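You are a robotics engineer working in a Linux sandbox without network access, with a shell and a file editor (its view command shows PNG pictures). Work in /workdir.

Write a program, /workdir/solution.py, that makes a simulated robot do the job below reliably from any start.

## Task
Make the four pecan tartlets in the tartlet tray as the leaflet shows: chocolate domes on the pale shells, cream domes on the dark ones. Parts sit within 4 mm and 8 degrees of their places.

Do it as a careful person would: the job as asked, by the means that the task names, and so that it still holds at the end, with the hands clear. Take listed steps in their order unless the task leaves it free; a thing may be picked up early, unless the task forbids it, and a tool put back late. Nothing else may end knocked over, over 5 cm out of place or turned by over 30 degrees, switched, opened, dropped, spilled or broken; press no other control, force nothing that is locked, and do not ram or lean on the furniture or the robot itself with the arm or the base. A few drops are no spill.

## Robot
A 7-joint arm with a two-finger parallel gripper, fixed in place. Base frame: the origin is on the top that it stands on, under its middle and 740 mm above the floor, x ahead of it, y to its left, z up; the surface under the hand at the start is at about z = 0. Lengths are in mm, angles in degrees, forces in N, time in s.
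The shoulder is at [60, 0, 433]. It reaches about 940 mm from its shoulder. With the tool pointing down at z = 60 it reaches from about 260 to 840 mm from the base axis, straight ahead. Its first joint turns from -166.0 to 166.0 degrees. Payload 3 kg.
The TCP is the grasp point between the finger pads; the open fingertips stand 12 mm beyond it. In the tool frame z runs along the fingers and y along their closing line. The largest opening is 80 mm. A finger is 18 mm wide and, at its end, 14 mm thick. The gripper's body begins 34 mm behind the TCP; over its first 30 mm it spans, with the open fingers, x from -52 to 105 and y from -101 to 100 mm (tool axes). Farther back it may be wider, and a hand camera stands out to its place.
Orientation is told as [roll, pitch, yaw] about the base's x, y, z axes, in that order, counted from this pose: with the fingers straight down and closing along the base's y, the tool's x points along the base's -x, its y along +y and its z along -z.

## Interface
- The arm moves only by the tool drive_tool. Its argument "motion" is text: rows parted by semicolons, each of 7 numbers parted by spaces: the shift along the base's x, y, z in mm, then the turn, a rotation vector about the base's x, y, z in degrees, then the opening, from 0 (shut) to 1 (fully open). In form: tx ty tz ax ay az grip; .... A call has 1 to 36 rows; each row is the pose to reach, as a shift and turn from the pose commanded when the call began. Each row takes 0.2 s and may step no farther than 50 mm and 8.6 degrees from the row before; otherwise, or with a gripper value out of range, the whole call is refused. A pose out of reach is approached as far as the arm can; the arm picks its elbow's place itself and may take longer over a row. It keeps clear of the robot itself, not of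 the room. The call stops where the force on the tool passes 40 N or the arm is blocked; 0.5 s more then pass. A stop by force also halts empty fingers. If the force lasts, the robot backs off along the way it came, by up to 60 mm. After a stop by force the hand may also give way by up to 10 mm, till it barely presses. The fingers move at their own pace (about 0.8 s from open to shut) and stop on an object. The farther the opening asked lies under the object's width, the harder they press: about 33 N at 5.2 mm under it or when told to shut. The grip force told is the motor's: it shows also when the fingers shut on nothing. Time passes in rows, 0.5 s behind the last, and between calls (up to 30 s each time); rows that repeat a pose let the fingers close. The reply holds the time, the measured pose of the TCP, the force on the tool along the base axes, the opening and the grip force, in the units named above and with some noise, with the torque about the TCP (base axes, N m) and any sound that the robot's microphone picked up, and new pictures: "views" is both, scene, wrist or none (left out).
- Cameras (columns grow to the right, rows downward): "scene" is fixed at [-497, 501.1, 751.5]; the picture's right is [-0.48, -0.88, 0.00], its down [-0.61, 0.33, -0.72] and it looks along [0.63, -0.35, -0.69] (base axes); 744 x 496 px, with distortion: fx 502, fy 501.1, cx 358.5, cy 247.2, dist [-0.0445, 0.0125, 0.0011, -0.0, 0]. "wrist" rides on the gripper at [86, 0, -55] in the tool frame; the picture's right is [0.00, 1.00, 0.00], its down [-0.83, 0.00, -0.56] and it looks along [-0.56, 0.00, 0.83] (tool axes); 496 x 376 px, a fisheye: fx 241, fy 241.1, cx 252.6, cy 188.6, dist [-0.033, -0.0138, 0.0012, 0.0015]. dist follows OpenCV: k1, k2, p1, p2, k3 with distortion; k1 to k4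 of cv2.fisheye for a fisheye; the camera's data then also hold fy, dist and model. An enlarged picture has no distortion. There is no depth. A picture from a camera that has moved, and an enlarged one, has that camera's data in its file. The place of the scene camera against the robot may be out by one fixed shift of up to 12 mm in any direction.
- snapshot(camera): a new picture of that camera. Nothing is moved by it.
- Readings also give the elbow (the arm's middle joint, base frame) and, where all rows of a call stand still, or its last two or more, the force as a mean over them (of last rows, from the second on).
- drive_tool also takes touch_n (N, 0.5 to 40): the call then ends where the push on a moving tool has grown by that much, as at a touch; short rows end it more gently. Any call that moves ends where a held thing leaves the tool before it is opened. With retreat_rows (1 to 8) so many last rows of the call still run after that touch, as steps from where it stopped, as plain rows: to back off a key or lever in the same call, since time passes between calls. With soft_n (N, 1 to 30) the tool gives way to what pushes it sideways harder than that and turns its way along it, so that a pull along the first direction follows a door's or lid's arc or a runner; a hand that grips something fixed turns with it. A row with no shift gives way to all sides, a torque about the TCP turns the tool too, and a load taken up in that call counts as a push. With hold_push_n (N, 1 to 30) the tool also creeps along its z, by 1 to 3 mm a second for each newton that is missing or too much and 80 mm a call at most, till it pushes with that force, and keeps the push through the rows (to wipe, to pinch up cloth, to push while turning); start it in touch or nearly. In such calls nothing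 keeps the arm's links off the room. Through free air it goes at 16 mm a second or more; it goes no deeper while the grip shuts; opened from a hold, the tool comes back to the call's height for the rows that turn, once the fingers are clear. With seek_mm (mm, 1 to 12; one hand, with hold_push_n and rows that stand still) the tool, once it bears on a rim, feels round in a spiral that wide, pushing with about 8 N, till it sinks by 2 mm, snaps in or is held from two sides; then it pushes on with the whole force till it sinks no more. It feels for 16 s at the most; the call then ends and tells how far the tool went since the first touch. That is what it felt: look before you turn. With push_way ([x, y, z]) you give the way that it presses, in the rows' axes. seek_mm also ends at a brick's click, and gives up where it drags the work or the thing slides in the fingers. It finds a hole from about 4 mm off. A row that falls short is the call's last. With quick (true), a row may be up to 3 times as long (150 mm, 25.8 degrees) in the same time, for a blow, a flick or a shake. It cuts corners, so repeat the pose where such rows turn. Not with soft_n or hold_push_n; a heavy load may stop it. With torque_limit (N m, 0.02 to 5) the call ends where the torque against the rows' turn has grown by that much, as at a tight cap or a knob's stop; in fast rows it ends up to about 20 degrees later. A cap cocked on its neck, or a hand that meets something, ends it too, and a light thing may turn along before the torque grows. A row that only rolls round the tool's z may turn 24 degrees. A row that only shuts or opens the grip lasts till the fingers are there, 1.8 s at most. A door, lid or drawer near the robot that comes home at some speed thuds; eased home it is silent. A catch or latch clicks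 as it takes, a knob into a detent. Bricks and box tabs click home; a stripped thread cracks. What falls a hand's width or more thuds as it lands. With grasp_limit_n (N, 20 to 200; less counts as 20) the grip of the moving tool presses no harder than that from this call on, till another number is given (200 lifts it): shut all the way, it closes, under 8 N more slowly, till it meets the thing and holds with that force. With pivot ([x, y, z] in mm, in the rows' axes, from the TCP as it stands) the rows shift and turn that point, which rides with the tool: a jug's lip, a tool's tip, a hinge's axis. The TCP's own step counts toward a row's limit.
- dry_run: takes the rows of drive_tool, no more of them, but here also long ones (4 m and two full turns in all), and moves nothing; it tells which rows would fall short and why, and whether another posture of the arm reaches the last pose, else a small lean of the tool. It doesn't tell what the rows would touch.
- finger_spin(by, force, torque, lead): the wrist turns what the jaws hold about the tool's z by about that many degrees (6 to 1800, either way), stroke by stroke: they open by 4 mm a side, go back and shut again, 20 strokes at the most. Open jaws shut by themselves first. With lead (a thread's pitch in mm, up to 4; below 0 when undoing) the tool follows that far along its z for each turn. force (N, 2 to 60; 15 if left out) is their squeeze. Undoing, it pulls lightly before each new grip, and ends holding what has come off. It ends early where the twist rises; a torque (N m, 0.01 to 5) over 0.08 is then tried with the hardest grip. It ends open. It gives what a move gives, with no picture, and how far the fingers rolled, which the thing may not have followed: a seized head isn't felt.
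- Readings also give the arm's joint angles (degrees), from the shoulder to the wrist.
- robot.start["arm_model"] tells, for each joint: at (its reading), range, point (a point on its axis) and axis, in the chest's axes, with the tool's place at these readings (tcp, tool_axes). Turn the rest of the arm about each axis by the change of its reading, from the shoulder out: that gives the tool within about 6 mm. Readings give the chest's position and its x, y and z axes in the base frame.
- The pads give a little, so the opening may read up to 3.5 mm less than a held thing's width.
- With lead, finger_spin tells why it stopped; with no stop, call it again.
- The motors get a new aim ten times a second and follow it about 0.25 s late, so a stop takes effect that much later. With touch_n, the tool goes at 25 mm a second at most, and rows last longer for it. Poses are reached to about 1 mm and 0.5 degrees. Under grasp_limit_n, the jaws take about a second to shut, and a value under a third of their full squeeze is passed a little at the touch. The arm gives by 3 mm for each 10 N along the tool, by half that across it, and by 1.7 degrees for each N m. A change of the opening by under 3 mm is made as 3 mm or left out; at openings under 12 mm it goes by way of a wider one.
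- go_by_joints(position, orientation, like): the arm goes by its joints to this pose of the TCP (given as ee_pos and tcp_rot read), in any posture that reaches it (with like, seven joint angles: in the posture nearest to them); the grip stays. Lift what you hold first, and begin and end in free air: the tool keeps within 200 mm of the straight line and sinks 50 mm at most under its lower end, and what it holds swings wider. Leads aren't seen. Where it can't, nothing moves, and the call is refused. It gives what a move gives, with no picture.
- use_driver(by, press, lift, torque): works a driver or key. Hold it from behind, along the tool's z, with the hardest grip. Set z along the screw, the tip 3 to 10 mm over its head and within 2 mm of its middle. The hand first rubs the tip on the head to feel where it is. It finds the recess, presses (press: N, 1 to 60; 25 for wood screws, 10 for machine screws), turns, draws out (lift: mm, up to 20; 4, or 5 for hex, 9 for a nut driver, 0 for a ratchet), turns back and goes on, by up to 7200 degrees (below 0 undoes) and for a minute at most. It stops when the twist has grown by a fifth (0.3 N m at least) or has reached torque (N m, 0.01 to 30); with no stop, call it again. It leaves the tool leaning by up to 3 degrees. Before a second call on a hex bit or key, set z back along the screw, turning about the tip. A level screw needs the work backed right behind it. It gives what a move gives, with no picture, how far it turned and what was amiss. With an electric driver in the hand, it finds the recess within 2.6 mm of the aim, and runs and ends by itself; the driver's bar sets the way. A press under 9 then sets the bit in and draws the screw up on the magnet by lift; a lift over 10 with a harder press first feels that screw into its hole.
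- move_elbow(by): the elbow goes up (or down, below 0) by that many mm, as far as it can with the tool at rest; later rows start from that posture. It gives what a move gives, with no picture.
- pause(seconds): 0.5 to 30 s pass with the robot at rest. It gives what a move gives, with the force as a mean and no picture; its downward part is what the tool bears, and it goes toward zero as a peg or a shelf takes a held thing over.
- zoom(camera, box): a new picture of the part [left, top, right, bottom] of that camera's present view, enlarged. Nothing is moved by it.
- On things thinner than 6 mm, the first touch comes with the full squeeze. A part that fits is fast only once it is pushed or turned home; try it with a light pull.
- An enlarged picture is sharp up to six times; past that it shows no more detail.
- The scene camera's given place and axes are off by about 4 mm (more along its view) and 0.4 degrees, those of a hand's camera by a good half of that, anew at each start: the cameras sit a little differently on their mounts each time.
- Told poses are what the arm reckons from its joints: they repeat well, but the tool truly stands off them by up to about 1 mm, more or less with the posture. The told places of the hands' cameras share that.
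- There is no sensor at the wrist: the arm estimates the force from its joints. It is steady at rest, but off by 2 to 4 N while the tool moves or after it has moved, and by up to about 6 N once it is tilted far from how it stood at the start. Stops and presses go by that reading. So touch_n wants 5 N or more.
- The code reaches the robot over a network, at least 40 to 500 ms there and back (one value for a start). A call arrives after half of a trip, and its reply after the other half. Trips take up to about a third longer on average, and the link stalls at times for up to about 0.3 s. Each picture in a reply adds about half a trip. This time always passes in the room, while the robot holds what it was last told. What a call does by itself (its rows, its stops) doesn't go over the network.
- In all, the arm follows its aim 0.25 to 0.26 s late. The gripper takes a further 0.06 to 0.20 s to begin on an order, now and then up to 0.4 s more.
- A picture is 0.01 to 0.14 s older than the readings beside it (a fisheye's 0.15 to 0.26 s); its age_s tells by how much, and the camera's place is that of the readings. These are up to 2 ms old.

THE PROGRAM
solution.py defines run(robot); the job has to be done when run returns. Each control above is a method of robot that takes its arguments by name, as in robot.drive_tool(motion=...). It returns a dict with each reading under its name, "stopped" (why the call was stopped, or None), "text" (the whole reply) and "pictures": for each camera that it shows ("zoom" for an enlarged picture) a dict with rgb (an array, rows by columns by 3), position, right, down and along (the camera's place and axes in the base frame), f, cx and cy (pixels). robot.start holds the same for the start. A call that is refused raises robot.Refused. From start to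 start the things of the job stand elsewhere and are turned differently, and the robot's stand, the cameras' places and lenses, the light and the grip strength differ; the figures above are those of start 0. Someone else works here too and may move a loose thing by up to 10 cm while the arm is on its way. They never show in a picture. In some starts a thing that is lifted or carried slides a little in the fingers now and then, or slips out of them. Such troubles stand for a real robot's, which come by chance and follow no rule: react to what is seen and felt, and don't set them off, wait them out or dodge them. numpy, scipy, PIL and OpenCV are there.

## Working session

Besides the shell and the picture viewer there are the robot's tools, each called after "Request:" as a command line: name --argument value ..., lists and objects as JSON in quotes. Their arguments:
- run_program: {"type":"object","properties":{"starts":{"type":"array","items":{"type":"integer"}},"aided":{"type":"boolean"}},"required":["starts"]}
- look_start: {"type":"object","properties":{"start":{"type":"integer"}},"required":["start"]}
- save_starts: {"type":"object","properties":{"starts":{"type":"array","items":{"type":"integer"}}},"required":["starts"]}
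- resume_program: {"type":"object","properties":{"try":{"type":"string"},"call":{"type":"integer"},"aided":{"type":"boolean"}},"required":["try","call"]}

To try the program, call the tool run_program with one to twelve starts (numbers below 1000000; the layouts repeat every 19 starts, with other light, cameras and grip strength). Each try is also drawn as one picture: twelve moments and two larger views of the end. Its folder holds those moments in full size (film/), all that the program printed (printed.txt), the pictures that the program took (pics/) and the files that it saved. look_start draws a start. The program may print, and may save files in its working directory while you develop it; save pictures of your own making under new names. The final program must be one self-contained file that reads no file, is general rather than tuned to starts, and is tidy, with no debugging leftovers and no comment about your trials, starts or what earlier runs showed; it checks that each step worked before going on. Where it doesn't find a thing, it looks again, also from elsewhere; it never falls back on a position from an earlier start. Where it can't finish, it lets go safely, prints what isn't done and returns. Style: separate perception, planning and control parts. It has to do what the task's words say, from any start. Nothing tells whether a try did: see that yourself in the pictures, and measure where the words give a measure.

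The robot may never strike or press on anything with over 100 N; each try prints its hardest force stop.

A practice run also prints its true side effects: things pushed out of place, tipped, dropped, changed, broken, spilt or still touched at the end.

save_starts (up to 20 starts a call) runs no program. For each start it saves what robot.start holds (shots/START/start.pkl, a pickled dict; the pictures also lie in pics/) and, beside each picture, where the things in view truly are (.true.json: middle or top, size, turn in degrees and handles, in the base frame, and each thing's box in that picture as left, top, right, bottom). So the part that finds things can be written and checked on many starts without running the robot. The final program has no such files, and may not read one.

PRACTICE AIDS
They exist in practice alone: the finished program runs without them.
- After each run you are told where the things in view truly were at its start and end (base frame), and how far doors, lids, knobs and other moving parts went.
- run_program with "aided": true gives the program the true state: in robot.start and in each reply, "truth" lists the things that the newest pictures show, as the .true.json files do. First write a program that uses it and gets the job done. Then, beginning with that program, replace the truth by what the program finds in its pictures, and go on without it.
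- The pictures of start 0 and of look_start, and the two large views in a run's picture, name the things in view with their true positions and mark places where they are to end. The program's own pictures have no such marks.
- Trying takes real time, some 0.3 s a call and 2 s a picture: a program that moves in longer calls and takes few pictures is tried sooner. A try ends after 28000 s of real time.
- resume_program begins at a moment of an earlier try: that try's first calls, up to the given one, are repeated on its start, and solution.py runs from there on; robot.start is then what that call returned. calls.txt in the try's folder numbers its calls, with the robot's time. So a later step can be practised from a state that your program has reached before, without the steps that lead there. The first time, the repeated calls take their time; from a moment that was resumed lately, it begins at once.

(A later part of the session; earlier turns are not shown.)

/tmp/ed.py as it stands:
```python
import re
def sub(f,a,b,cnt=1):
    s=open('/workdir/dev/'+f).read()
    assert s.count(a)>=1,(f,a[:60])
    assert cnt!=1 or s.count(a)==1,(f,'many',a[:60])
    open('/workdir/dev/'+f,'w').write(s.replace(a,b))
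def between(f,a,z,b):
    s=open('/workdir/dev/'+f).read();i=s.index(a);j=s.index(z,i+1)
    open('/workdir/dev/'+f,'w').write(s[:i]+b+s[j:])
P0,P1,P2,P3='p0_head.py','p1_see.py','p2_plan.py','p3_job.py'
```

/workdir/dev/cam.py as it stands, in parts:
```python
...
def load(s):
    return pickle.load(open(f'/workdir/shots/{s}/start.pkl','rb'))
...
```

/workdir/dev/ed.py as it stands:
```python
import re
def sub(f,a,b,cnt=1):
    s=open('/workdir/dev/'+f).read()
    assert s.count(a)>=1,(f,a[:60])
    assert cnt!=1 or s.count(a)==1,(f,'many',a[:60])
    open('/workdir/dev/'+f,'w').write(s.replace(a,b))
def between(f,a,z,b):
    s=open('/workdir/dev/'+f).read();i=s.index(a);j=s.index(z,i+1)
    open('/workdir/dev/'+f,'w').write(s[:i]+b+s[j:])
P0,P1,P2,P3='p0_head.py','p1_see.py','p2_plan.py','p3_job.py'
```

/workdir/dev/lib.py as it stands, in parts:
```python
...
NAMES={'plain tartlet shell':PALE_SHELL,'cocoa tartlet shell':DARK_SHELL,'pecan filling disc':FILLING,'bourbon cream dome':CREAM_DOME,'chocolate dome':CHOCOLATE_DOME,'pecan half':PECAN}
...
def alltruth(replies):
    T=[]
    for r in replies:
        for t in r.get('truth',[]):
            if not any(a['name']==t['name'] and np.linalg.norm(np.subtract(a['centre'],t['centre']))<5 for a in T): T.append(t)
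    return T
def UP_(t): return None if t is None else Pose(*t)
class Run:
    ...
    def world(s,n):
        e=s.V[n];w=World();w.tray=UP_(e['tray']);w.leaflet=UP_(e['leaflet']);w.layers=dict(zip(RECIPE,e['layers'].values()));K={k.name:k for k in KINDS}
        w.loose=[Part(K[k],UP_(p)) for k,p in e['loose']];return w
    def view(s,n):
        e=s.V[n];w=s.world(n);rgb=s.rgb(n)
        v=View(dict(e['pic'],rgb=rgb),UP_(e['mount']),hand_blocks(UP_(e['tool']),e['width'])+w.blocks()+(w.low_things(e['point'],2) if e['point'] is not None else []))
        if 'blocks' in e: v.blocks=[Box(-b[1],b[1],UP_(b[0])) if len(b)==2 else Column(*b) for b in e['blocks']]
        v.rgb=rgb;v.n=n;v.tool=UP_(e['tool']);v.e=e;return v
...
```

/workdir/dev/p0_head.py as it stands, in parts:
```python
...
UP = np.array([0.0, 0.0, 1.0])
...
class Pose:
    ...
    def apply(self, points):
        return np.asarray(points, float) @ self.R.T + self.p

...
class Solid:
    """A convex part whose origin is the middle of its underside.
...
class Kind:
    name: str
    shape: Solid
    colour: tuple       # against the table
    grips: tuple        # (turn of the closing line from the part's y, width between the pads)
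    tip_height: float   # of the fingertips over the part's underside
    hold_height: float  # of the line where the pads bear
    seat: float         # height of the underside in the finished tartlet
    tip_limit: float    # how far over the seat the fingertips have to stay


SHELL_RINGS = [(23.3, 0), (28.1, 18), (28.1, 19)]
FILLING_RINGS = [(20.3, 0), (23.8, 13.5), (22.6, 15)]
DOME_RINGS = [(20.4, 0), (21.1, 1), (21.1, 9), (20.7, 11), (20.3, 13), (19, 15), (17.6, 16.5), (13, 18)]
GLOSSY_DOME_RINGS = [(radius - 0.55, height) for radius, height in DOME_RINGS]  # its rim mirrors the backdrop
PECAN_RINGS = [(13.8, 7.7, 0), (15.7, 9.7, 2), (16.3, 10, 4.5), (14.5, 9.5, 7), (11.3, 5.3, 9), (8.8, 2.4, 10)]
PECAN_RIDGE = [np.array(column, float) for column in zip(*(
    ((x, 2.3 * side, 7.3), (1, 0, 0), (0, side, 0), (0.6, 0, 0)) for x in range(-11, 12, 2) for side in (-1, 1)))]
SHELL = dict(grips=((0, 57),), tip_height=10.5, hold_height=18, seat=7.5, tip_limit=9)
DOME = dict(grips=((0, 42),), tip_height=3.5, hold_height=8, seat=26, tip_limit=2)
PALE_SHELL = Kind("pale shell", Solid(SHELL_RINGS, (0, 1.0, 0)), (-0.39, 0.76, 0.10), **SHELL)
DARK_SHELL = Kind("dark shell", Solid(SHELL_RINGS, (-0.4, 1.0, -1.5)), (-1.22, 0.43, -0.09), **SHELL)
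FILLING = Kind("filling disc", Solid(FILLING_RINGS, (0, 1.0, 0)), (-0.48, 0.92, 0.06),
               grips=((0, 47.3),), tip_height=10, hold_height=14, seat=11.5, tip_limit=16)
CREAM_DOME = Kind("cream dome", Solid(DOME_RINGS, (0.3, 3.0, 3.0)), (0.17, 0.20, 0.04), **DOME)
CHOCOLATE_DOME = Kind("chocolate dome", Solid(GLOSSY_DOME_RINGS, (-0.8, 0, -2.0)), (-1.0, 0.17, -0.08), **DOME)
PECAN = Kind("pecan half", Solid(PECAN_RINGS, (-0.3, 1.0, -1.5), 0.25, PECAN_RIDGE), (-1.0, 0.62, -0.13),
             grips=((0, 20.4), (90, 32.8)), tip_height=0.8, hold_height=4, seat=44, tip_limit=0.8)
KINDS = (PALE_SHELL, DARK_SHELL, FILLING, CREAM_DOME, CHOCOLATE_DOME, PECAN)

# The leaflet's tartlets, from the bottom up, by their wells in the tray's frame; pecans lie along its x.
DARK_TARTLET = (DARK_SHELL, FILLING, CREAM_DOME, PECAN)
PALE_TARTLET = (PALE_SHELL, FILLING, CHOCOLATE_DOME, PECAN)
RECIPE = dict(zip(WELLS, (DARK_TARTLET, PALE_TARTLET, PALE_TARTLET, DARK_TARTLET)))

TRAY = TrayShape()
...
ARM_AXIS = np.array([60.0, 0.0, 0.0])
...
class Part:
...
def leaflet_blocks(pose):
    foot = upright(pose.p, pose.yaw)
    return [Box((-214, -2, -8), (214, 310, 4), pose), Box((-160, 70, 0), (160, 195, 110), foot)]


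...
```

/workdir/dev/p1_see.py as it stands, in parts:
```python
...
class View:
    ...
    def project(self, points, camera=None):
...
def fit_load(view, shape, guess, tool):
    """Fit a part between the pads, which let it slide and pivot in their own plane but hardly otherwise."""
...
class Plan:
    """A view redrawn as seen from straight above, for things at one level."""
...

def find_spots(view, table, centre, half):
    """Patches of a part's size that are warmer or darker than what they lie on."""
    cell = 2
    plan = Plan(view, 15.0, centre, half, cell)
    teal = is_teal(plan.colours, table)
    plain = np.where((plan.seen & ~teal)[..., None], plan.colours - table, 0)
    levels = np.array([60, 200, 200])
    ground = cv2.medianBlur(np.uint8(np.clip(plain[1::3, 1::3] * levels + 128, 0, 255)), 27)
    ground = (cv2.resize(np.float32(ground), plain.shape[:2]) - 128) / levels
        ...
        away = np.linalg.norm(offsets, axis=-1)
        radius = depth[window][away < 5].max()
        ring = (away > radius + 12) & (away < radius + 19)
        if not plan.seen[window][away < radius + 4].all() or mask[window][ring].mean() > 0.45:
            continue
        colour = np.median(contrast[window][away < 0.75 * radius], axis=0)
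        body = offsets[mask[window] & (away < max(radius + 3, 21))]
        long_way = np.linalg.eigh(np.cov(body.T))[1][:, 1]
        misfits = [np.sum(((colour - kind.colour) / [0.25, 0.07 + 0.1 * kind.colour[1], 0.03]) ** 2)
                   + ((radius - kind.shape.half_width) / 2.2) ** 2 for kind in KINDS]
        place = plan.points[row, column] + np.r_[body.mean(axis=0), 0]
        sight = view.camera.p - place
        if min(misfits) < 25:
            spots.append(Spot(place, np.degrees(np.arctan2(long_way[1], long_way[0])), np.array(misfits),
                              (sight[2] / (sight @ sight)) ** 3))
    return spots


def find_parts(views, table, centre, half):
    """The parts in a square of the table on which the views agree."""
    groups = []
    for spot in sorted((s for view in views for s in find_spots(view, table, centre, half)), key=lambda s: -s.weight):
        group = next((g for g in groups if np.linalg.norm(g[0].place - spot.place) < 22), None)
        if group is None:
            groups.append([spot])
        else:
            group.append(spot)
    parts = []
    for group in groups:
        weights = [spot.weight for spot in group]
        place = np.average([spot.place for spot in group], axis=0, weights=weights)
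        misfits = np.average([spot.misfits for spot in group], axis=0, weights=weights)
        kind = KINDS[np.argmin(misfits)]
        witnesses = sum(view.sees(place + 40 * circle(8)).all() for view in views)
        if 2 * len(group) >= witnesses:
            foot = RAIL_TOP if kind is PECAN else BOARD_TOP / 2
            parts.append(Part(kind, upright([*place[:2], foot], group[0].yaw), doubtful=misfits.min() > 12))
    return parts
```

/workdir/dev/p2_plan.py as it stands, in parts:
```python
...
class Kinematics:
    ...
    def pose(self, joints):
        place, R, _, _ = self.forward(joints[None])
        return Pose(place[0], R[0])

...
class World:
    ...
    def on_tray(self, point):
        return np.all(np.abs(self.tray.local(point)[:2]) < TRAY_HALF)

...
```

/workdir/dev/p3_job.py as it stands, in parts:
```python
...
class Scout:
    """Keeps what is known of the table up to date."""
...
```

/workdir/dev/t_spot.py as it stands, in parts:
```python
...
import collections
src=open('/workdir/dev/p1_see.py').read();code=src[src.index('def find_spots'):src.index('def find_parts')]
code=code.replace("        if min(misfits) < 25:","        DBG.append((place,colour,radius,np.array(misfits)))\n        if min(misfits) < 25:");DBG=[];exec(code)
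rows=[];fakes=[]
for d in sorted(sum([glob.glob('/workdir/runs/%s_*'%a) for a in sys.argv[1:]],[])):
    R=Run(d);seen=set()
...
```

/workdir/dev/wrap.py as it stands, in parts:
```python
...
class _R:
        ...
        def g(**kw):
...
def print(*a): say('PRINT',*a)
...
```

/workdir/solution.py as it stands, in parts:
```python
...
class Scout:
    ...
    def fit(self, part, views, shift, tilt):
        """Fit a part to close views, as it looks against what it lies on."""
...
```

```bash
cd /workdir/dev; cat t_ph.py; ls ../runs | tr '\n' ' ' | cut -c1-2500; du -sh ../runs; df -h /workdir | tail -1
```

```text
from lib import *
for d in sorted(glob.glob('/workdir/runs/02[79]_*')):
    R=Run(d);ns=[n for n,e in R.V.items() if 'first_survey' in e['stack']]
    n1=[n for n in R.V if n>ns[-1]][0];W=R.world(n1);views=[R.view(n) for n in ns];table=R.V[n1]['table']
    for v in views: v.blocks+=leaflet_blocks(W.leaflet)
    T=alltruth([R.V[n] for n in R.V if n<=n1+30 and R.V[n]['truth']])
    spots=[s for v in views for s in find_spots(v,table,ARM_AXIS,960)]
    real=[];fake=[]
    for p in find_parts(views,table,ARM_AXIS,960):
        g=[s for s in spots if np.linalg.norm((s.place-p.middle)[:2])<22]
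        m=np.average([s.misfits for s in g],axis=0,weights=[s.weight for s in g]).min()
        ok=any(NAMES.get(t['name']) is p.kind and np.linalg.norm((t['centre']-p.middle)[:2])<25 for t in T)
        (real if ok else fake).append((p.kind.name[:5],round(m,1),len(g),np.int32(p.middle[:2]).tolist()))
    print(d[-7:],len(real),'worst',[r[:3] for r in sorted(real,key=lambda r:-r[1])[:3]],'choc',[r[1] for r in real if r[0]=='choco'],'\n   fake',fake)
002_start1 003_start10 004_start6 005_start1 006_start6 007_start2 008_start2 009_start0 009_start13 009_start5 009_start9 010_start1 011_start1 012_start1 012_start2 013_start2 013_start7 014_start1 015_start1 016_start1 017_start1 018_start1 019_start1 020_start20 020_start3 020_start4 020_start6 021_start20 022_start1 023_start20 024_start20 025_start20 026_start20 026_start3 026_start4 026_start6 027_start0 027_start2 027_start20 027_start3 027_start5 027_start7 027_start8 027_start9 028_start0 029_start10 029_start11 029_start12 029_start13 029_start14 029_start16 029_start17 029_start18 030_start16 
1.9G	../runs
/dev/vda        252G  3.3G   78G   4% /
```

```bash
cd /workdir/dev; cat > t_blob.py <<'E'
"""cache raw blobs of survey views with truth labels"""
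from lib import *
src=open('/workdir/dev/p1_see.py').read();code=src[src.index('def find_spots'):src.index('def find_parts')]
code=code.replace("        if min(misfits) < 25:","        DBG.append((place,colour,radius,(sight[2]/(sight@sight))**3,np.linalg.norm(sight)))\n        if min(misfits) < 25:");DBG=[];exec(code)
rows=[]
for d in sorted(sum([glob.glob('/workdir/runs/%s_*'%a) for a in sys.argv[1:]],[])):
  try:
    R=Run(d);ns=[n for n,e in R.V.items() if 'first_survey' in e['stack']]
    n1=[n for n in R.V if n>ns[-1]][0];W=R.world(n1);views=[R.view(n) for n in ns];table=R.V[n1]['table']
    for v in views: v.blocks+=leaflet_blocks(W.leaflet)
    T=alltruth([R.V[n] for n in R.V if n<=n1+30 and R.V[n]['truth']])
    for v in views:
        DBG.clear();find_spots(v,table,ARM_AXIS,960)
        for s in DBG:
            t=[t for t in T if t['name'] in NAMES and np.linalg.norm((t['centre']-s[0])[:2])<25]
            rows.append((os.path.basename(d),v.n,KINDS.index(NAMES[t[0]['name']]) if t else -1,*s))
  except Exception as e: print(d,repr(e))
pickle.dump(rows,open('/tmp/blobs.pkl','wb'))
for i,k in enumerate(KINDS):
    C=np.array([[*r[4],r[5]] for r in rows if r[2]==i]);w=np.array([r[6] for r in rows if r[2]==i])
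    m=np.average(C,axis=0,weights=w);print(k.name,len(C),np.round(m,2).tolist(),np.round(np.sqrt(np.average((C-m)**2,axis=0,weights=w)),3).tolist(),np.round(C.std(0),3).tolist())
print(sum(r[2]<0 for r in rows))
E
time python t_blob.py 026 027 029
```

```text
pale shell 105 [-0.53, 0.77, 0.1, 30.0] [0.073, 0.033, 0.005, 0.544] [0.076, 0.035, 0.005, 0.607]
dark shell 136 [-1.19, 0.4, -0.09, 27.43] [0.079, 0.031, 0.005, 0.556] [0.083, 0.033, 0.005, 0.631]
filling disc 241 [-0.44, 0.9, 0.06, 25.07] [0.085, 0.113, 0.023, 0.73] [0.083, 0.12, 0.024, 0.796]
cream dome 145 [0.18, 0.2, 0.05, 19.46] [0.052, 0.012, 0.004, 1.271] [0.052, 0.012, 0.004, 1.291]
chocolate dome 151 [-0.94, 0.12, -0.07, 16.66] [0.079, 0.034, 0.009, 2.129] [0.083, 0.033, 0.01, 2.093]
pecan half 261 [-0.98, 0.62, -0.13, 10.72] [0.093, 0.061, 0.01, 0.693] [0.101, 0.064, 0.01, 0.697]
132
real	0m29.272s
user	0m27.152s
sys	0m2.162s
```

```bash
cd /workdir/dev; python - <<'E'
from ed import *
sub(P0,'''    colour: tuple       # against the table
''','''    colour: tuple       # against the table
    patch: float        # radius of the patch of that colour
    spread: tuple       # of the colour and of that radius, from view to view
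''')
between(P0,'PALE_SHELL = Kind(','KINDS = (','''PALE_SHELL = Kind("pale shell", Solid(SHELL_RINGS, (0, 1.0, 0)),
                  (-0.39, 0.76, 0.10), 29.5, (0.28, 0.13, 0.025, 2.0), **SHELL)
DARK_SHELL = Kind("dark shell", Solid(SHELL_RINGS, (-0.4, 1.0, -1.5)),
                  (-1.22, 0.43, -0.09), 28.0, (0.25, 0.11, 0.025, 2.0), **SHELL)
FILLING = Kind("filling disc", Solid(FILLING_RINGS, (0, 1.0, 0)),
               (-0.48, 0.92, 0.06), 24.5, (0.25, 0.19, 0.04, 2.0),
               grips=((0, 47.3),), tip_height=10, hold_height=14, seat=11.5, tip_limit=16)
CREAM_DOME = Kind("cream dome", Solid(DOME_RINGS, (0.3, 3.0, 3.0)),
                  (0.17, 0.20, 0.04), 19.6, (0.2, 0.055, 0.02, 2.2), **DOME)
CHOCOLATE_DOME = Kind("chocolate dome", Solid(GLOSSY_DOME_RINGS, (-0.8, 0, -2.0)),
                      (-1.0, 0.15, -0.08), 17.0, (0.22, 0.07, 0.02, 3.2), **DOME)
PECAN = Kind("pecan half", Solid(PECAN_RINGS, (-0.3, 1.0, -1.5), 0.25, PECAN_RIDGE),
             (-1.0, 0.65, -0.13), 11.0, (0.25, 0.13, 0.028, 2.0),
             grips=((0, 20.4), (90, 32.8)), tip_height=0.8, hold_height=4, seat=44, tip_limit=0.8)
''')
between(P1,'        misfits = [np.sum(((colour','        place = plan.points','''        misfits = [np.sum((np.r_[colour - kind.colour, radius - kind.patch] / kind.spread) ** 2) for kind in KINDS]
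''')
E
python t_spot.py 029 027; cat > t_blob2.py <<'E'
from lib import *
rows=pickle.load(open('/tmp/blobs.pkl','rb'))
M=np.array([[np.sum((np.r_[r[4]-k.colour,r[5]-k.patch]/k.spread)**2) for k in KINDS] for r in rows]);L=np.array([r[2] for r in rows])
for i,k in enumerate(KINDS):
    m=M[L==i];print(k.name,len(m),'wrong',(m.argmin(1)!=i).sum(),np.percentile(m[:,i],[50,90,99,100]))
for r,m in zip(rows,M):
    if r[2]<0 and m.min()<14: print(r[0],r[1],np.int32(r[3][:2]),np.round(r[4],2).tolist(),r[5].round(1),KINDS[m.argmin()].name,int(m.min()))
E
python t_blob2.py | cut -c1-150 | head -60;python - <<'E'
import pickle,numpy as np
rows,fakes=pickle.load(open('/tmp/spots.pkl','rb'))
for f in fakes[:40]: print(f[0],f[1],f[2],np.round(f[3],2),f[4].round(1),f[5].argmin(),int(f[5].min()))
E
```

```text
pale shell 52 no peak 1 >25: 0 wrong 0 mean [-0.63, 0.8, 0.1, 29.79] sd [0.106, 0.034, 0.005, 0.539] m90 3
dark shell 47 no peak 0 >25: 0 wrong 0 mean [-1.3, 0.4, -0.09, 28.87] sd [0.106, 0.03, 0.004, 0.71] m90 2
filling disc 137 no peak 1 >25: 0 wrong 0 mean [-0.49, 0.94, 0.07, 24.21] sd [0.103, 0.129, 0.029, 0.536] m90 3
cream dome 47 no peak 0 >25: 0 wrong 0 mean [0.16, 0.2, 0.05, 19.63] sd [0.074, 0.013, 0.004, 0.97] m90 1
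chocolate dome 53 no peak 0 >25: 0 wrong 0 mean [-1.03, 0.16, -0.08, 17.51] sd [0.1, 0.051, 0.014, 2.45] m90 4
pecan half 142 no peak 0 >25: 0 wrong 0 mean [-1.07, 0.72, -0.13, 11.66] sd [0.113, 0.052, 0.009, 0.751] m90 2
fakes 20 Counter({'chocolate dome': 16, 'filling disc': 3, 'cream dome': 1})
pale shell 105 wrong 0 [0.5 1.2 1.5 1.6]
dark shell 136 wrong 0 [0.4 1.1 2.1 2.5]
filling disc 241 wrong 0 [ 0.7  1.9 11.7 16.1]
cream dome 145 wrong 0 [0.5 1.5 2.5 2.6]
chocolate dome 151 wrong 0 [2.  4.1 5.7 7.3]
pecan half 261 wrong 0 [0.5 1.6 3.7 5.6]
026_start3 5 [ 189 -285] [-0.84, 0.51, -0.14] 10.0 pecan half 1
026_start3 8 [ 190 -283] [-1.02, 0.59, -0.12] 10.0 pecan half 0
026_start3 11 [ 191 -280] [-0.99, 0.58, -0.12] 10.0 pecan half 0
026_start3 14 [ 189 -278] [-0.99, 0.57, -0.11] 10.0 pecan half 1
026_start4 14 [  33 -264] [-0.98, 0.58, -0.13] 10.0 pecan half 0
026_start4 17 [  33 -264] [-0.97, 0.54, -0.14] 11.3 pecan half 0
026_start4 20 [  32 -264] [-0.97, 0.64, -0.14] 10.8 pecan half 0
027_start3 5 [ 189 -285] [-0.84, 0.52, -0.14] 10.0 pecan half 1
027_start3 8 [ 190 -282] [-1.02, 0.58, -0.13] 10.0 pecan half 0
027_start3 11 [ 190 -280] [-0.99, 0.56, -0.12] 10.8 pecan half 0
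027_start3 14 [ 189 -277] [-1.02, 0.57, -0.12] 10.2 pecan half 0
027_start7 5 [ 196 -374] [-0.91, 0.53, -0.14] 10.8 pecan half 1
027_start7 8 [ 192 -377] [-1.04, 0.67, -0.14] 10.2 pecan half 0
027_start7 11 [ 192 -382] [-1.01, 0.55, -0.12] 10.8 pecan half 0
027_start8 11 [ 200 -277] [-1.03, 0.53, -0.11] 10.0 pecan half 1
027_start8 14 [ 199 -275] [-1.0, 0.58, -0.13] 10.0 pecan half 0
027_start8 17 [ 200 -272] [-0.96, 0.55, -0.15] 10.2 pecan half 1
027_start8 20 [ 203 -271] [-0.81, 0.44, -0.14] 10.0 pecan half 3
027_start9 10 [ 213 -234] [-0.98, 0.55, -0.13] 10.0 pecan half 0
027_start9 13 [ 213 -232] [-0.94, 0.59, -0.13] 10.8 pecan half 0
027_start9 16 [ 214 -230] [-0.91, 0.6, -0.14] 10.2 pecan half 0
027_start9 19 [ 217 -229] [-0.85, 0.58, -0.12] 10.0 pecan half 0
029_start10 4 [  24 -186] [-1.02, 0.67, -0.12] 10.0 pecan half 0
029_start10 7 [  23 -188] [-0.91, 0.64, -0.12] 10.8 pecan half 0
029_start10 10 [  23 -189] [-1.14, 0.51, -0.1] 12.0 pecan half 2
029_start12 10 [ 212 -235] [-0.98, 0.61, -0.12] 10.0 pecan half 0
029_start12 13 [ 212 -233] [-0.96, 0.56, -0.13] 11.7 pecan half 0
029_start12 16 [ 213 -231] [-1.03, 0.63, -0.13] 10.0 pecan half 0
029_start12 19 [ 215 -231] [-0.88, 0.58, -0.13] 11.7 pecan half 0
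029_start16 11 [ 195 -296] [-0.94, 0.53, -0.13] 10.0 pecan half 1
029_start16 14 [ 194 -295] [-0.96, 0.57, -0.14] 11.7 pecan half 0
029_start16 17 [ 195 -293] [-0.98, 0.62, -0.14] 10.0 pecan half 0
029_start16 20 [ 196 -292] [-0.83, 0.52, -0.14] 10.8 pecan half 1
029_start18 4 [  23 -285] [-0.98, 0.71, -0.11] 10.0 pecan half 1
029_start18 7 [  29 -282] [-0.95, 0.62, -0.12] 10.8 pecan half 0
029_start18 10 [  31 -277] [-0.97, 0.54, -0.11] 10.0 pecan half 1
/027_start3 119 [  6 780  15] [-0.87  0.09 -0.01] 10.0 4 18
/027_start3 271 [-134  511   15] [-0.61 -0.07 -0.03] 13.4 4 21
029_start11 352 [ 290 -523   15] [-0.78 -0.12 -0.02] 15.6 4 24
029_start11 455 [ 331 -534   15] [-0.75 -0.05 -0.02] 10.8 4 22
029_start11 548 [-105  842   15] [0.19 0.4  0.06] 24.0 2 14
029_start11 551 [ 41 820  15] [-0.8  -0.05 -0.01] 24.1 4 24
029_start11 551 [-103  852   15] [0.05 0.41 0.06] 24.7 2 11
029_start11 555 [ 45 807  15] [-0.91 -0.14 -0.03] 14.0 4 24
029_start11 555 [ 89 807  15] [-0.86 -0.13 -0.03] 14.0 4 23
029_start11 555 [-109  844   15] [0.24 0.42 0.07] 22.0 2 16
029_start13 511 [ -45 -485   15] [ 0.15  0.18 -0.01] 17.0 3 7
029_start16 232 [128 785  15] [-0.83 -0.11 -0.03] 10.0 4 24
029_start16 232 [418 785  15] [-0.74 -0.08 -0.03] 12.0 4 20
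029_start16 232 [446 785  15] [-0.72 -0.09 -0.03] 12.0 4 21
029_start16 232 [490 785  15] [-0.81 -0.1  -0.03] 12.0 4 21
029_start17 605 [ 293 -544   15] [-0.85 -0.04 -0.01] 20.0 4 19
029_start17 617 [ 309 -563   15] [-0.81 -0.03 -0.01] 16.1 4 19
029_start17 629 [ 309 -565   15] [-0.81 -0.03 -0.01] 16.1 4 18
029_start17 641 [ 298 -550   15] [-0.86 -0.04 -0.02] 21.3 4 19
029_start18 437 [-111 -487   15] [-0.83 -0.05 -0.02] 8.9 4 24
```

```bash
cd /workdir/dev; sed -n '/^\[32[0-9]\]/,/^\[60[0-9]\]/p' ../runs/029_start11/log.txt | grep -vE "tray sup|seatings" | cut -c1-190 | head -90
```

```text
[324] watch_load 1 sup 0.87/0.87 at [364.1 173.3  41.3] tilt 0.4 d 0.2/0.7 err [ 0.1 -0.6  0.8] T 0  F2.7
[334] inspect 1 sup 1.00/1.00 at [363.5 172.9  13.6] tilt 0.4 d 2.4/0.4 err [0.4 1.  2.1] T 0  off [ 0.3 -0.1  2.1]  filling disc (-45, 56) 
[338] locate 1 sup 1.00/1.00 at [ 392.5 -159.8    1.8] tilt 0.9 d 1.6/0.9 err [0.6 1.1 1.8] T 0  
[338] == grasps cream dome [ 393. -160.    0.] 775 [-46  33  10 153 -21  -6 -74] lean 8 w 42 cost 2.5
[341] locate 2 sup 1.00/1.00 at [ 392.4 -160.1    0.4] tilt 0.3 d 0.5/0.3 err [0.4 0.8 0.4] T 0  
[343] locate 3 sup 1.00/1.00 at [ 392.3 -160.3    0.4] tilt 0.3 d 0.5/0.3 err [0.3 0.7 0.4] T 0  
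[344] STOP drive_tool stopped in row 7: the force on the tool changed by as much as was asked; th [392.7, -160.1, 19.4] [0.4, 1.9, 2.0] 0.2
[344] PRINT the fingers met something at a cream dome
[353] locate 1 sup 1.00/1.00 at [ 251.5 -398.4    2.2] tilt 1.2 d 0.9/1.2 err [ 0.6 -0.3  2.2] T 0  
[353] == grasps cream dome [ 252. -398.    0.] 860 [-70  35   2 140 -19   4  17] lean 0 w 42 cost 2.5
[356] locate 2 sup 1.00/1.00 at [ 251.4 -398.3    0.8] tilt 0.3 d 0.8/0.3 err [ 0.4 -0.2  0.8] T 0  
[358] locate 3 sup 1.00/1.00 at [ 251.3 -398.3    0.7] tilt 0.1 d 0.7/0.1 err [ 0.3 -0.3  0.7] T 0  
[364] GRIP True 41.3>41.2/1.3
[366] watch_load 1 sup 0.93/0.93 at [ 252.  -399.    41.2] tilt 0.3 d 0.7/0.4 err [1.  0.  0.2] T 0  F0.4
[371] watch_load 1 sup 0.70/0.70 at [263.7  94.9  44.7] tilt 0.6 d 0.1/0.3 err [ 0.6 -0.  -0.3] T 0  F1.0
[381] inspect 1 sup 1.00/1.00 at [264.   94.3  27.6] tilt 0.5 d 1.8/0.5 err [1.  0.3 1.6] T 0  off [-0.3  0.5  1.6]  cream dome (45, -34) 
[385] locate 1 sup 1.00/1.00 at [359.1 -46.7   5.6] tilt 4.7 d 3.2/4.7 err [-0.2 -0.3  0.6] T 16  
[385] == grasps chocolate dome [359. -47.   6.] 1367 [ -32   35    5  143 -124   -1 -155] lean 0 w 42 cost 2.4
[388] locate 2 sup 0.97/0.94 at [359.  -46.7   5.4] tilt 5.2 d 0.3/0.6 err [-0.3 -0.5  0.4] T 16  
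[390] locate 3 sup 0.95/0.93 at [358.7 -46.8   5.3] tilt 4.3 d 0.3/2.1 err [-0.3 -0.5  0.2] T 16  
[396] GRIP True 41.4>41.5/2.1
[398] watch_load 1 sup 0.90/0.90 at [357.3 -46.3  43.7] tilt 17.2 d 2.2/17.2 err [1.  1.5 1.3] T 16  F2.0
[401] watch_load 1 sup 0.86/0.86 at [274.3 183.7  51. ] tilt 6.4 d 0.3/0.5 err [0.9 1.  0.9] T 5  F1.9
[412] inspect 1 sup 1.00/1.00 at [272.1 186.5  28.8] tilt 1.4 d 3.8/1.4 err [-0.   0.7  2.8] T 0  off [-3.3 -1.8  2.8]  chocolate dome (-45, -34) 
[416] inspect 2 sup 1.00/1.00 at [271.9 186.7  27.8] tilt 1.8 d 3.4/1.8 err [0.2 0.8 1.8] T 0  off [-3.2 -1.6  1.8]  chocolate dome (-45, -34) 
[416] PRINT a chocolate dome sits 3.6 mm and 2 degrees off its place
[420] locate 1 sup 1.00/1.00 at [271.3 185.9  29.4] tilt 3.5 d 1.9/3.7 err [-0.7  0.5  3.4] T 0  
[420] == grasps chocolate dome [271. 186.  29.] 1371 [ 20  31   0 156 -74  -3 -77] lean 8 w 42 cost 2.2
[423] locate 2 sup 0.83/0.66 at [272.2 185.9  29. ] tilt 9.1 d 1.0/9.1 err [-1.1  0.3  2.9] T 0  
[423] == grasps chocolate dome [272. 186.  29.] 1019 [  2  34  13 156 -70   0 -73] lean 22 w 42 cost 2.8
[426] locate 3 sup 0.82/0.74 at [272.8 186.3  28.4] tilt 12.1 d 1.0/3.4 err [-1.1  0.7  2.2] T 0  
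[428] locate 4 sup 0.78/0.73 at [273.  186.5  28.3] tilt 12.8 d 0.3/0.7 err [-0.9  0.9  2.1] T 0  
[434] GRIP True 40.9>41.5/2.8
[436] watch_load 1 sup 0.94/0.94 at [271.7 187.   44.7] tilt 3.2 d 3.3/15.2 err [-1.1  0.5  0.6] T 0  F2.8
[439] watch_load 1 sup 0.96/0.96 at [273.3 182.9  46.5] tilt 5.5 d 0.4/0.7 err [-1.   0.4  0.5] T 4  F3.5
[449] inspect 1 sup 1.00/1.00 at [274.2 182.1  29.6] tilt 2.2 d 4.0/2.2 err [0.1 0.7 3.6] T 0  off [1.5 0.7 3.6]  chocolate dome (-45, -34) 
[452] PRINT a chocolate dome is not where it was seen
[478] locate 1 sup 1.00/1.00 at [ 306.6 -190.2    6.5] tilt 0.6 d 4.1/0.6 err [0.5 0.9 0.5] T 0  
[478] == grasps chocolate dome [ 307. -190.    6.] 1280 [-27  28  -7 157   0   5 -17] lean 12 w 42 cost 1.9
[481] locate 2 sup 0.99/1.00 at [ 306.6 -190.6    6.9] tilt 2.2 d 0.9/2.2 err [0.9 0.5 0.8] T 0  
[483] locate 3 sup 0.99/0.98 at [ 306.8 -190.9    6.5] tilt 3.1 d 0.6/3.1 err [1.2 0.4 0.5] T 0  
[489] GRIP True 41.0>41.5/2.3
[491] watch_load 1 sup 0.91/0.91 at [ 307.3 -191.4   41.2] tilt 0.6 d 0.8/0.6 err [ 1.4  0.5 -0.8] T 0  F2.3
[494] watch_load 1 sup 1.00/1.00 at [352.3  83.4  44.8] tilt 2.8 d 0.3/2.1 err [ 1.7  0.3 -0.2] T 0  F2.6
[504] inspect 1 sup 1.00/1.00 at [350.7  84.1  29.7] tilt 2.0 d 3.8/2.0 err [0.4 0.1 3.7] T 0  off [-0.2 -2.9  3.7]  chocolate dome (45, 56) 
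[508] inspect 2 sup 1.00/1.00 at [350.8  84.2  28.2] tilt 1.3 d 2.5/1.3 err [0.6 0.1 2.2] T 0  off [-0.1 -3.1  2.2]  chocolate dome (45, 56) 
[508] PRINT a chocolate dome sits 3.1 mm and 1 degrees off its place
[512] locate 1 sup 1.00/1.00 at [350.   84.   31.2] tilt 1.8 d 3.1/1.5 err [-0.3  0.1  5.2] T 0  
[512] == grasps chocolate dome [350.  84.  31.] 1351 [-13  32   9 154 -69   0 -78] lean 8 w 42 cost 1.9
[515] locate 2 sup 0.88/0.78 at [351.3  83.8  27.6] tilt 16.3 d 3.9/16.3 err [-0.8  1.2  1.2] T 0  
[515] == grasps chocolate dome [351.  84.  28.] 626 [  8  31  -5 159 -46  -9 -93] lean 22 w 42 cost 3.0
[518] locate 3 sup 0.84/0.77 at [351.1  83.9  27.4] tilt 16.4 d 0.2/0.2 err [-1.   1.3  1. ] T 0  
[520] locate 4 sup 0.84/0.81 at [351.   84.   27.3] tilt 16.3 d 0.2/0.3 err [-1.1  1.4  1. ] T 0  
[526] GRIP True 41.4>41.8/2.2
[528] watch_load 1 sup 0.97/0.97 at [350.   85.3  45.1] tilt 2.5 d 2.8/18.5 err [-0.8  1.   0.1] T 0  F2.3
[531] watch_load 1 sup 0.99/0.99 at [353.3  83.3  46.8] tilt 5.7 d 0.1/0.4 err [-0.8  0.9 -0.2] T 4  F2.2
[541] inspect 1 sup 1.00/1.00 at [353.9  84.5  28.6] tilt 0.4 d 3.1/0.4 err [0.9 0.4 2.6] T 0  off [-0.6  0.8  2.6]  chocolate dome (45, 56) 
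[545] PRINT a cream dome is not where it was seen
[552] locate 1 sup 0.15/0.15 at [-106.6  859.5    4. ] tilt 1.3 d 4.6/1.3 
[552] PRINT a cream dome is not where it was seen
[565] locate 1 sup 1.00/1.00 at [ 392.6 -160.     1.3] tilt 1.0 d 1.7/1.0 err [0.5 0.9 1.3] T 0  
[565] == grasps cream dome [ 393. -160.    0.] 457 [-25  32   0 153   0  -5   6] lean 0 w 42 cost 1.2
[568] locate 2 sup 1.00/1.00 at [ 392.3 -160.3    1.1] tilt 0.1 d 1.2/0.1 err [0.3 0.7 1.1] T 0  
[570] locate 3 sup 1.00/1.00 at [ 392.1 -160.6    0.8] tilt 0.1 d 0.8/0.1 err [0.1 0.4 0.8] T 0  
[576] GRIP True 41.2>41.2/2.3
[578] watch_load 1 sup 1.00/1.00 at [ 392.8 -160.5   41.5] tilt 0.1 d 0.7/0.2 err [ 0.8 -0.5 -0.5] T 0  F2.1
[580] LIKE [ 30.  32.   0. 157.   0.  -8.  97.] [28.6, 32.1, 5.3, 156.2, 18.8, -9.0, 81.1]
[582] watch_load 1 sup 0.86/0.86 at [363.6 173.1  44.4] tilt 0.6 d 0.2/0.3 err [0.5 0.2 0.4] T 0  F1.3
[592] inspect 1 sup 1.00/1.00 at [363.4 173.3  27.7] tilt 0.5 d 2.2/0.5 err [0.3 0.3 1.7] T 0  off [-0.  -0.4  1.7]  cream dome (-45, 56) 
[596] locate 1 sup 1.00/1.00 at [215.8 -57.7  14.5] tilt 0.1 d 0.9/2.3 err [0.8 0.3 0.5] T 0 dyaw -0.2 
[596] == grasps pecan half [216. -58.  14.] 44 [ -9  30  -3 160 -19  30   3] lean 42 w 32.8 cost 4.7
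[599] locate 2 sup 1.00/1.00 at [215.7 -57.9  14.4] tilt 0.1 d 0.4/0.1 err [0.7 0.1 0.4] T 0 dyaw -0.3 
[601] locate 3 sup 1.00/1.00 at [215.7 -57.9  14.8] tilt 0.2 d 0.8/0.2 err [0.8 0.1 0.8] T 0 dyaw -0.2 
```

```bash
cd /workdir/dev; cat t_fit.py; sed -n '/^\[60[0-9]\]/,/^\[66[0-9]\]/p' ../runs/029_start12/log.txt | grep -vE "tray sup|seatings" | cut -c1-190 | head -24
```

```text
"""re-run the fits of old runs with the present code"""
from lib import *
K={k.name:k for k in KINDS};out={}
for d in sorted(glob.glob('/workdir/runs/%s*'%sys.argv[1])):
    R=Run(d)
    for f in R.fits:
        kind=K[f['kind'][0]];t=f['truth']
        if not t or (kind is not PECAN and f['who']=='locate' and len(f['views'])>1 and not t.get('tilt')): continue
        if f['who']!='watch_load': continue
        views=[R.view(n) for n in f['views']];g=UP_(f['guess']);old=UP_(f['pose']);v=views[-1]
        if f['who']=='watch_load': new=fit_load(v,kind.shape,g,v.tool);fd=False
        else:
            S=Scout(None,None,R.world(v.n));p=Part(kind,g)
            if f['who']=='inspect':
                for x in views: x.play/=5
            new=S.fit(p,views,*(f['args'][0] or f['args'][1].values()));fd=p.face_down
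        def err(p): return [np.linalg.norm((p.apply(kind.shape.height/2*UP)-t['centre'])[:2]),p.apply(kind.shape.height/2*UP)[2]-t['centre'][2],0 if kind.shape.round else (p.yaw-t['yaw']+90)%180-90,p.tilt-(t.get('tilt') or 0)]
        a,b=err(old),err(new.pose);out.setdefault((kind is PECAN,f['who']),[]).append((a,b))
        if fd or abs(b[2])>3 or abs(b[3])>6 or b[0]>2.8 or 0<new.latest<0.6: print(d[-7:],v.n,f['who'],kind.name[:5],len(views),'old',np.array(a),'%.2f'%f['latest'],'new',np.array(b),'%.2f'%new.latest,'T',t.get('tilt'),'FACE DOWN'*int(fd))
for k,x in out.items(): print(k,len(x),'rms old',np.sqrt((np.array(x)[:,0]**2).mean(0)),'new',np.sqrt((np.array(x)[:,1]**2).mean(0)))
[600] watch_load 1 sup 0.71/0.71 at [ 213.9 -231.5   42. ] tilt 1.1 d 0.7/1.0 F0.9
[604] watch_load 1 sup 0.91/0.91 at [328.2 136.4  65.1] tilt 4.0 d 5.7/5.4 F1.3
[615] inspect 1 sup 0.97/0.97 at [326.9 126.5  45.4] tilt 2.1 d 4.9/5.0 off [ 5.1 -1.1  1.4] yaw -4.8 pecan half (45, 56) 
[619] inspect 2 sup 0.96/0.94 at [327.1 126.5  44.2] tilt 2.9 d 4.7/5.5 off [ 5.  -1.5  0.2] yaw -5.1 pecan half (45, 56) 
[619] PRINT a pecan half sits 5.2 mm and 5 degrees off its place
[623] locate 1 sup 0.90/0.90 at [328.  125.4  46.6] tilt 2.6 d 2.7/1.4 
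[623] == grasps pecan half [328. 125.  47.] 232 [ 56  29  -9 157  69   0  70] lean 8 w 20.4 cost 3.1
[627] locate 2 sup 0.97/1.00 at [327.3 126.   44.6] tilt 1.2 d 2.2/1.4 
[629] locate 3 sup 0.98/0.99 at [327.3 126.1  44.4] tilt 1.1 d 0.2/1.1 
[635] GRIP True 19.8>19.8/1.5
[637] watch_load 1 sup 0.91/0.91 at [326.6 126.   62.5] tilt 0.2 d 0.1/0.1 F1.1
[640] watch_load 1 sup 0.91/0.91 at [327.5 130.9  62.2] tilt 0.7 d 0.1/0.6 F1.3
[651] inspect 1 sup 1.00/1.00 at [327.5 131.9  45.2] tilt 1.2 d 1.3/1.2 off [-0.4 -0.7  1.2] yaw 0.2 pecan half (45, 56) 
[655] inspect 1 sup 0.97/0.97 at [326.4 221.   44.6] tilt 1.8 d 1.1/2.1 err [-0.7  1.   0.6] T 0 dyaw -0.5 off [ 1.  -0.8  0.6] yaw -1.0 pecan half (-45, 56) 
[659] inspect 1 sup 1.00/1.00 at [327.5 132.1  45.2] tilt 0.7 d 1.3/0.7 off [-0.4 -0.6  1.2] yaw 0.2 pecan half (45, 56) 
```

```bash
cd /workdir/dev; cat > t_choc.py <<'E'
"""chocolate dome fits by context and model"""
from lib import *
out={};models={}
for name,sh in (('0.55',.55),('0.25',.25),('0',0)): models[name]=Solid([(r-sh,h) for r,h in DOME_RINGS],(-0.8,0,-2.0))
for d in sorted(sum([glob.glob('/workdir/runs/%s_*'%a) for a in sys.argv[1:]],[])):
    R=Run(d)
    for f in R.fits:
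        t=f['truth']
        if f['kind'][0]!='chocolate dome' or not t: continue
        views=[R.view(n) for n in f['views']];g=UP_(f['guess']);v=views[-1];W=R.world(v.n)
        if f['who']=='inspect':
            for x in views: x.play/=5
        ctx=(f['who'],'tray' if W.on_tray(g.p) else 'table',min(len(views),3),'tilted' if (t.get('tilt') or 0)>4 else '')
        for name,shape in models.items():
            kind=replace(CHOCOLATE_DOME,shape=shape)
            if f['who']=='watch_load': new=fit_load(v,shape,g,v.tool)
            else: new=Scout(None,None,W).fit(Part(kind,g),views,*(f['args'][0] or f['args'][1].values()))
            m=new.pose.apply(9*UP)-t['centre']
            out.setdefault(ctx,{}).setdefault(name,[]).append([np.linalg.norm(m[:2]),m[2],new.pose.tilt-(t.get('tilt') or 0),new.support*10])
for c,x in sorted(out.items()):
    print(c,len(x['0']),*['| %s xy %.1f z %.1f/%.1f t %.1f/%.1f s %.1f'%(n,np.sqrt(np.mean(np.array(a)[:,0]**2)),np.mean(a,0)[1],np.std(a,0)[1],np.mean(a,0)[2],np.std(a,0)[2],np.mean(a,0)[3]) for n,a in x.items()])
E
time python t_choc.py 027 029
```

```text
('inspect', 'tray', 1, '') 34 | 0.55 xy 1.1 z 2.5/0.5 t 1.8/1.0 s 10.0 | 0.25 xy 1.1 z 1.1/0.5 t 2.0/1.1 s 10.0 | 0 xy 1.1 z -0.1/0.5 t 2.2/1.2 s 10.0
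('inspect', 'tray', 2, '') 3 | 0.55 xy 0.9 z 2.3/0.4 t 2.5/1.3 s 10.0 | 0.25 xy 1.0 z 1.6/0.5 t 3.3/0.9 s 9.9 | 0 xy 1.0 z 1.0/0.6 t 2.9/0.9 s 9.9
('locate', 'table', 1, '') 21 | 0.55 xy 1.0 z 1.7/0.8 t 1.1/0.7 s 9.9 | 0.25 xy 1.1 z -0.4/0.8 t 1.3/0.9 s 10.0 | 0 xy 1.1 z -2.1/0.7 t 1.5/0.8 s 10.0
('locate', 'table', 1, 'tilted') 10 | 0.55 xy 1.0 z 0.8/0.5 t -9.6/2.5 s 9.9 | 0.25 xy 1.0 z -1.3/0.6 t -9.8/2.5 s 9.9 | 0 xy 1.0 z -3.0/0.7 t -9.6/3.0 s 9.9
('locate', 'table', 2, '') 20 | 0.55 xy 1.0 z 0.6/0.5 t 2.8/1.4 s 9.6 | 0.25 xy 1.1 z -0.4/0.5 t 2.7/1.3 s 9.6 | 0 xy 1.3 z -1.2/0.8 t 2.7/1.4 s 9.5
('locate', 'table', 2, 'tilted') 10 | 0.55 xy 1.1 z 0.4/0.5 t -3.4/3.6 s 9.6 | 0.25 xy 1.2 z -0.6/0.8 t -4.5/3.3 s 9.6 | 0 xy 1.5 z -1.4/1.1 t -4.9/3.6 s 9.6
('locate', 'table', 3, '') 20 | 0.55 xy 1.0 z 0.5/0.4 t 2.2/1.5 s 9.4 | 0.25 xy 1.2 z -0.3/0.5 t 2.0/1.5 s 9.3 | 0 xy 1.4 z -1.1/0.7 t 2.2/1.4 s 9.3
('locate', 'table', 3, 'tilted') 18 | 0.55 xy 1.2 z 0.4/0.5 t -0.5/4.1 s 9.3 | 0.25 xy 1.4 z -0.5/0.8 t -0.5/4.0 s 9.3 | 0 xy 1.8 z -1.3/1.1 t -0.3/4.1 s 9.4
('locate', 'tray', 1, '') 3 | 0.55 xy 1.0 z 4.3/0.7 t 2.5/0.9 s 10.0 | 0.25 xy 1.0 z 2.1/0.7 t 2.6/0.9 s 10.0 | 0 xy 1.1 z 0.3/0.7 t 2.5/0.7 s 10.0
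('locate', 'tray', 2, '') 3 | 0.55 xy 1.3 z 3.7/1.3 t 7.4/3.0 s 8.2 | 0.25 xy 1.5 z 3.5/1.2 t 7.6/3.1 s 8.3 | 0 xy 1.4 z 3.9/1.1 t 6.0/2.9 s 8.0
('locate', 'tray', 3, '') 6 | 0.55 xy 1.9 z 1.5/0.6 t 14.1/2.0 s 8.1 | 0.25 xy 2.1 z 1.1/0.6 t 15.4/1.4 s 7.8 | 0 xy 2.1 z 1.0/0.5 t 16.0/1.4 s 7.7
('watch_load', 'table', 1, '') 20 | 0.55 xy 0.9 z 0.2/0.7 t 0.8/0.5 s 9.2 | 0.25 xy 1.0 z -0.1/0.8 t 0.8/0.4 s 9.2 | 0 xy 1.3 z -0.5/1.2 t 1.7/3.4 s 9.2
('watch_load', 'table', 1, 'tilted') 10 | 0.55 xy 0.9 z 0.3/0.7 t 1.0/3.2 s 9.0 | 0.25 xy 1.2 z -0.2/1.1 t 0.3/2.3 s 9.0 | 0 xy 2.0 z -0.7/1.2 t 1.2/3.5 s 8.7
('watch_load', 'tray', 1, '') 30 | 0.55 xy 1.0 z 0.4/0.6 t 1.0/1.1 s 9.2 | 0.25 xy 1.3 z 0.1/0.7 t 0.8/1.4 s 9.1 | 0 xy 1.6 z -0.1/1.2 t 1.6/3.8 s 9.0
('watch_load', 'tray', 1, 'tilted') 7 | 0.55 xy 1.3 z 0.1/1.1 t -0.9/3.0 s 8.9 | 0.25 xy 2.3 z -0.2/1.2 t -1.7/2.7 s 8.6 | 0 xy 2.6 z -0.5/1.2 t -1.8/2.7 s 8.6
real	1m21.834s
user	1m30.711s
sys	0m0.491s
```

```bash
cd /workdir/dev; sed -n '/^\[62[0-9]\]/,/^\[68[0-9]\]/p' ../runs/029_start14/log.txt | grep -vE "tray sup|seatings" | cut -c1-170 | head -24; python - <<'E'
from lib import *
R=Run('029_start14')
for e in R.log:
    if e['t']=='call' and e['n'] in (632,634): print(e['n'],e['kw']['motion'][:400],{k:v for k,v in e['kw'].items() if k!='motion'},e['r']['ee_pos'],e['r']['stopped'])
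import json
for s in (14,0,5,10):
    f=glob.glob('/workdir/shots/%d/pics/*scene*.true.json'%s)
    T=json.load(open(f[0]));T=T if isinstance(T,list) else T.get('things',T)
    print(s,[(t['name'],t['centre'],t.get('size'),t.get('yaw')) for t in T if 'pecan half' in t['name'] or t['name'] not in NAMES])
E
```

```text
[621] inspect 1 sup 0.99/0.99 at [340.6  56.7  45.2] tilt 1.2 d 1.3/1.2 err [ 0.5 -0.3  1.2] T 0 dyaw -0.0 off [ 0.7 -0.7  1.2] yaw 0.0 pecan half (-45, -34) 
[626] locate 1 sup 1.00/1.00 at [  15.3 -262.3    8.9] tilt 2.4 d 5.2/12.3 err [ 0.5 -1.4  2.9] T 0 dyaw -0.1 
[626] == grasps pecan half [  15. -262.    6.] 82 [-123   29   15  155    1   22 -163] lean 28 w 20.4 cost 4.5
[631] locate 2 sup 0.96/0.91 at [  14.4 -262.2    6.7] tilt 2.6 d 1.1/2.7 err [-0.3 -1.1  0.7] T 0 dyaw -0.7 
[633] locate 3 sup 0.93/0.88 at [  14.1 -262.1    6.7] tilt 3.3 d 0.8/3.3 err [-0.6 -1.   0.7] T 0 dyaw -0.9 
[634] STOP drive_tool stopped in row 4: the force on the tool passed its limit at 40 N (the readi [15.3, -260.7, 29.0] [-1.4, 0.9, 1.1] 0.0
[634] PRINT the fingers met something at a pecan half
[643] locate 1 sup 1.00/1.00 at [  15.4 -262.3    6.9] tilt 3.5 d 1.4/3.5 err [ 0.7 -1.4  0.9] T 0 dyaw -0.3 
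[643] == grasps pecan half [  15. -262.    6.] 82 [-108   29    4  152   19   29    2] lean 32 w 20.4 cost 4.5
[646] locate 2 sup 1.00/1.00 at [  15.  -262.2    6.8] tilt 2.8 d 0.9/2.8 err [ 0.3 -1.1  0.8] T 0 dyaw -0.2 
[648] locate 3 sup 1.00/1.00 at [  15.  -262.2    6.8] tilt 3.1 d 0.8/3.1 err [ 0.2 -1.1  0.8] T 0 dyaw -0.1 
[649] STOP drive_tool stopped in row 5: the force on the tool passed its limit at 40 N (the readi [15.3, -262.1, 28.9] [-1.5, 1.7, -1.8] 0.0
[649] PRINT the fingers met something at a pecan half
[658] locate 1 sup 1.00/1.00 at [  15.4 -261.6    6.2] tilt 1.0 d 1.8/1.2 
[658] == grasps pecan half [  15. -262.    6.] 81 [ -88   28  -12  156  -68   14 -173] lean 22 w 32.8 cost 4.5
[663] locate 2 sup 0.83/0.62 at [  15.3 -262.2    6.7] tilt 0.9 d 0.9/1.0 
[665] locate 3 sup 0.75/0.56 at [  15.4 -262.2    6.8] tilt 1.2 d 0.8/1.2 
[671] GRIP True 32.0>32.2/1.3
[673] watch_load 1 sup 1.00/1.00 at [  15.2 -262.3   41.3] tilt 0.6 d 0.2/0.5 F1.0
[677] watch_load 1 sup 0.86/0.86 at [397.7 -14.   63.3] tilt 0.4 d 0.1/0.3 F1.2
632 -0.3167 0.0503 -5.1198 -0.0130 -0.0178 0.0041 0.4300; -0.9500 0.1510 -15.3595 -0.0391 -0.0535 0.0122 0.4300; -1.2667 0.2014 -20.4794 -0.0521 -0.0713 0.0162 0.4300; -1.2667 0.2014 -20.4794 -0.0521 -0.0713 0.0162 0.4300 {} [15.0, -261.3, 38.5] None
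634 -0.0064 0.0242 -1.6118 -0.0050 -0.0068 0.0015 0.4300; -0.0233 0.0874 -5.8317 -0.0180 -0.0246 0.0056 0.4300; -0.0442 0.1656 -11.0477 -0.0341 -0.0467 0.0106 0.4300; -0.0611 0.2288 -15.2675 -0.0471 -0.0645 0.0147 0.4300; -0.0675 0.2530 -16.8794 -0.0521 -0.0713 0.0162 0.4300; -0.0675 0.2530 -16.8794 -0.0521 -0.0713 0.0162 0.4300 {'touch_n': 8.0} [15.3, -260.7, 29.0] stopped in row 4: the force on the tool passed its limit at 40 N (the readings are from after the stop); the commanded pose is now the measured one
14 [('tartlet tray', [328.0, 3.0, 8.0], [180.0, 202.0, 15.0], -141.0), ('pecan half', [182.0, -122.0, 19.0], [33.0, 20.0, 10.0], -131.0), ('pecan half', [129.0, -175.0, 19.0], [33.0, 20.0, 10.0], -139.0), ('pecan half', [76.0, -228.0, 19.0], [33.0, 20.0, 10.0], -131.0), ('shell board', [520.0, 253.0, 3.0], [350.0, 190.0, 6.0], -138.0)]
0 [('tartlet tray', [256.0, 146.0, 8.0], [180.0, 202.0, 15.0], -51.0), ('pecan half', [319.0, -69.0, 19.0], [33.0, 20.0, 10.0], -39.0), ('pecan half', [374.0, -120.0, 19.0], [33.0, 20.0, 10.0], -47.0), ('pecan half', [429.0, -171.0, 19.0], [33.0, 20.0, 10.0], -39.0)]
5 [('tartlet tray', [239.0, 131.0, 8.0], [180.0, 202.0, 15.0], -88.0), ('pecan half', [215.0, -58.0, 19.0], [33.0, 20.0, 10.0], -86.0), ('pecan half', [215.0, -133.0, 19.0], [33.0, 20.0, 10.0], -94.0), ('pecan half', [215.0, -207.0, 19.0], [33.0, 20.0, 10.0], -86.0), ('pecan half', [215.0, -282.0, 19.0], [33.0, 20.0, 10.0], -94.0), ('leaflet', [510.0, 263.0, 133.0], [420.0, 193.0, 265.0], -76.0)]
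10 [('tartlet tray', [441.0, -290.0, 8.0], [180.0, 202.0, 15.0], 0.0), ('pecan half', [250.0, -188.0, 19.0], [33.0, 20.0, 10.0], -175.0), ('pecan half', [175.0, -188.0, 19.0], [33.0, 20.0, 10.0], 177.0), ('pecan half', [100.0, -189.0, 19.0], [33.0, 20.0, 10.0], -175.0)]
```

```bash
cd /workdir/dev; cat show.py; python - <<'E'
from lib import *
R=Run('029_start14')
ns=[n for n,e in R.V.items() if 590<n<630 and 'of_part' not in e['stack'] and e['stack'][-2] in('pick','search_near')];print(ns)
v=R.view(ns[-1]);P=Plan(v,14,(90,-215),190,0.6)
pix=v.project(P.points);im=cv2.remap(v.rgb,np.float32(pix),None,cv2.INTER_CUBIC)[::-1]
cv2.imwrite('/tmp/a.png',im[...,::-1])
E
```

```text
"""show.py run n n n ... [run n ...]: overlays of the fits whose last view is n, or the plain view"""
from lib import *
K={k.name:k for k in KINDS};ims=[];size=int(os.environ.get('S',320))
for a in sys.argv[1:]:
    if 'start' in a: R=Run(a);continue
    n=int(a);n=min(R.V,key=lambda m:abs(m-n));v=R.view(n);F=[f for f in R.fits if f['views'][-1]==n]
    if F:
        f=F[-1];p=UP_(f['pose']);ims.append(overlay(v,K[f['kind'][0]].shape.with_edge(f['edge']),p,size=size,label='%s %.2f t%.0f'%(f['who'],f['latest'],p.tilt)))
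        if os.environ.get('T'): print(n,f['truth'])
    else: ims.append(overlay(v,PECAN.shape,Pose((0,0,5000)),size=size))
sheet(ims,min(len(ims),1600//size))
[625]
```

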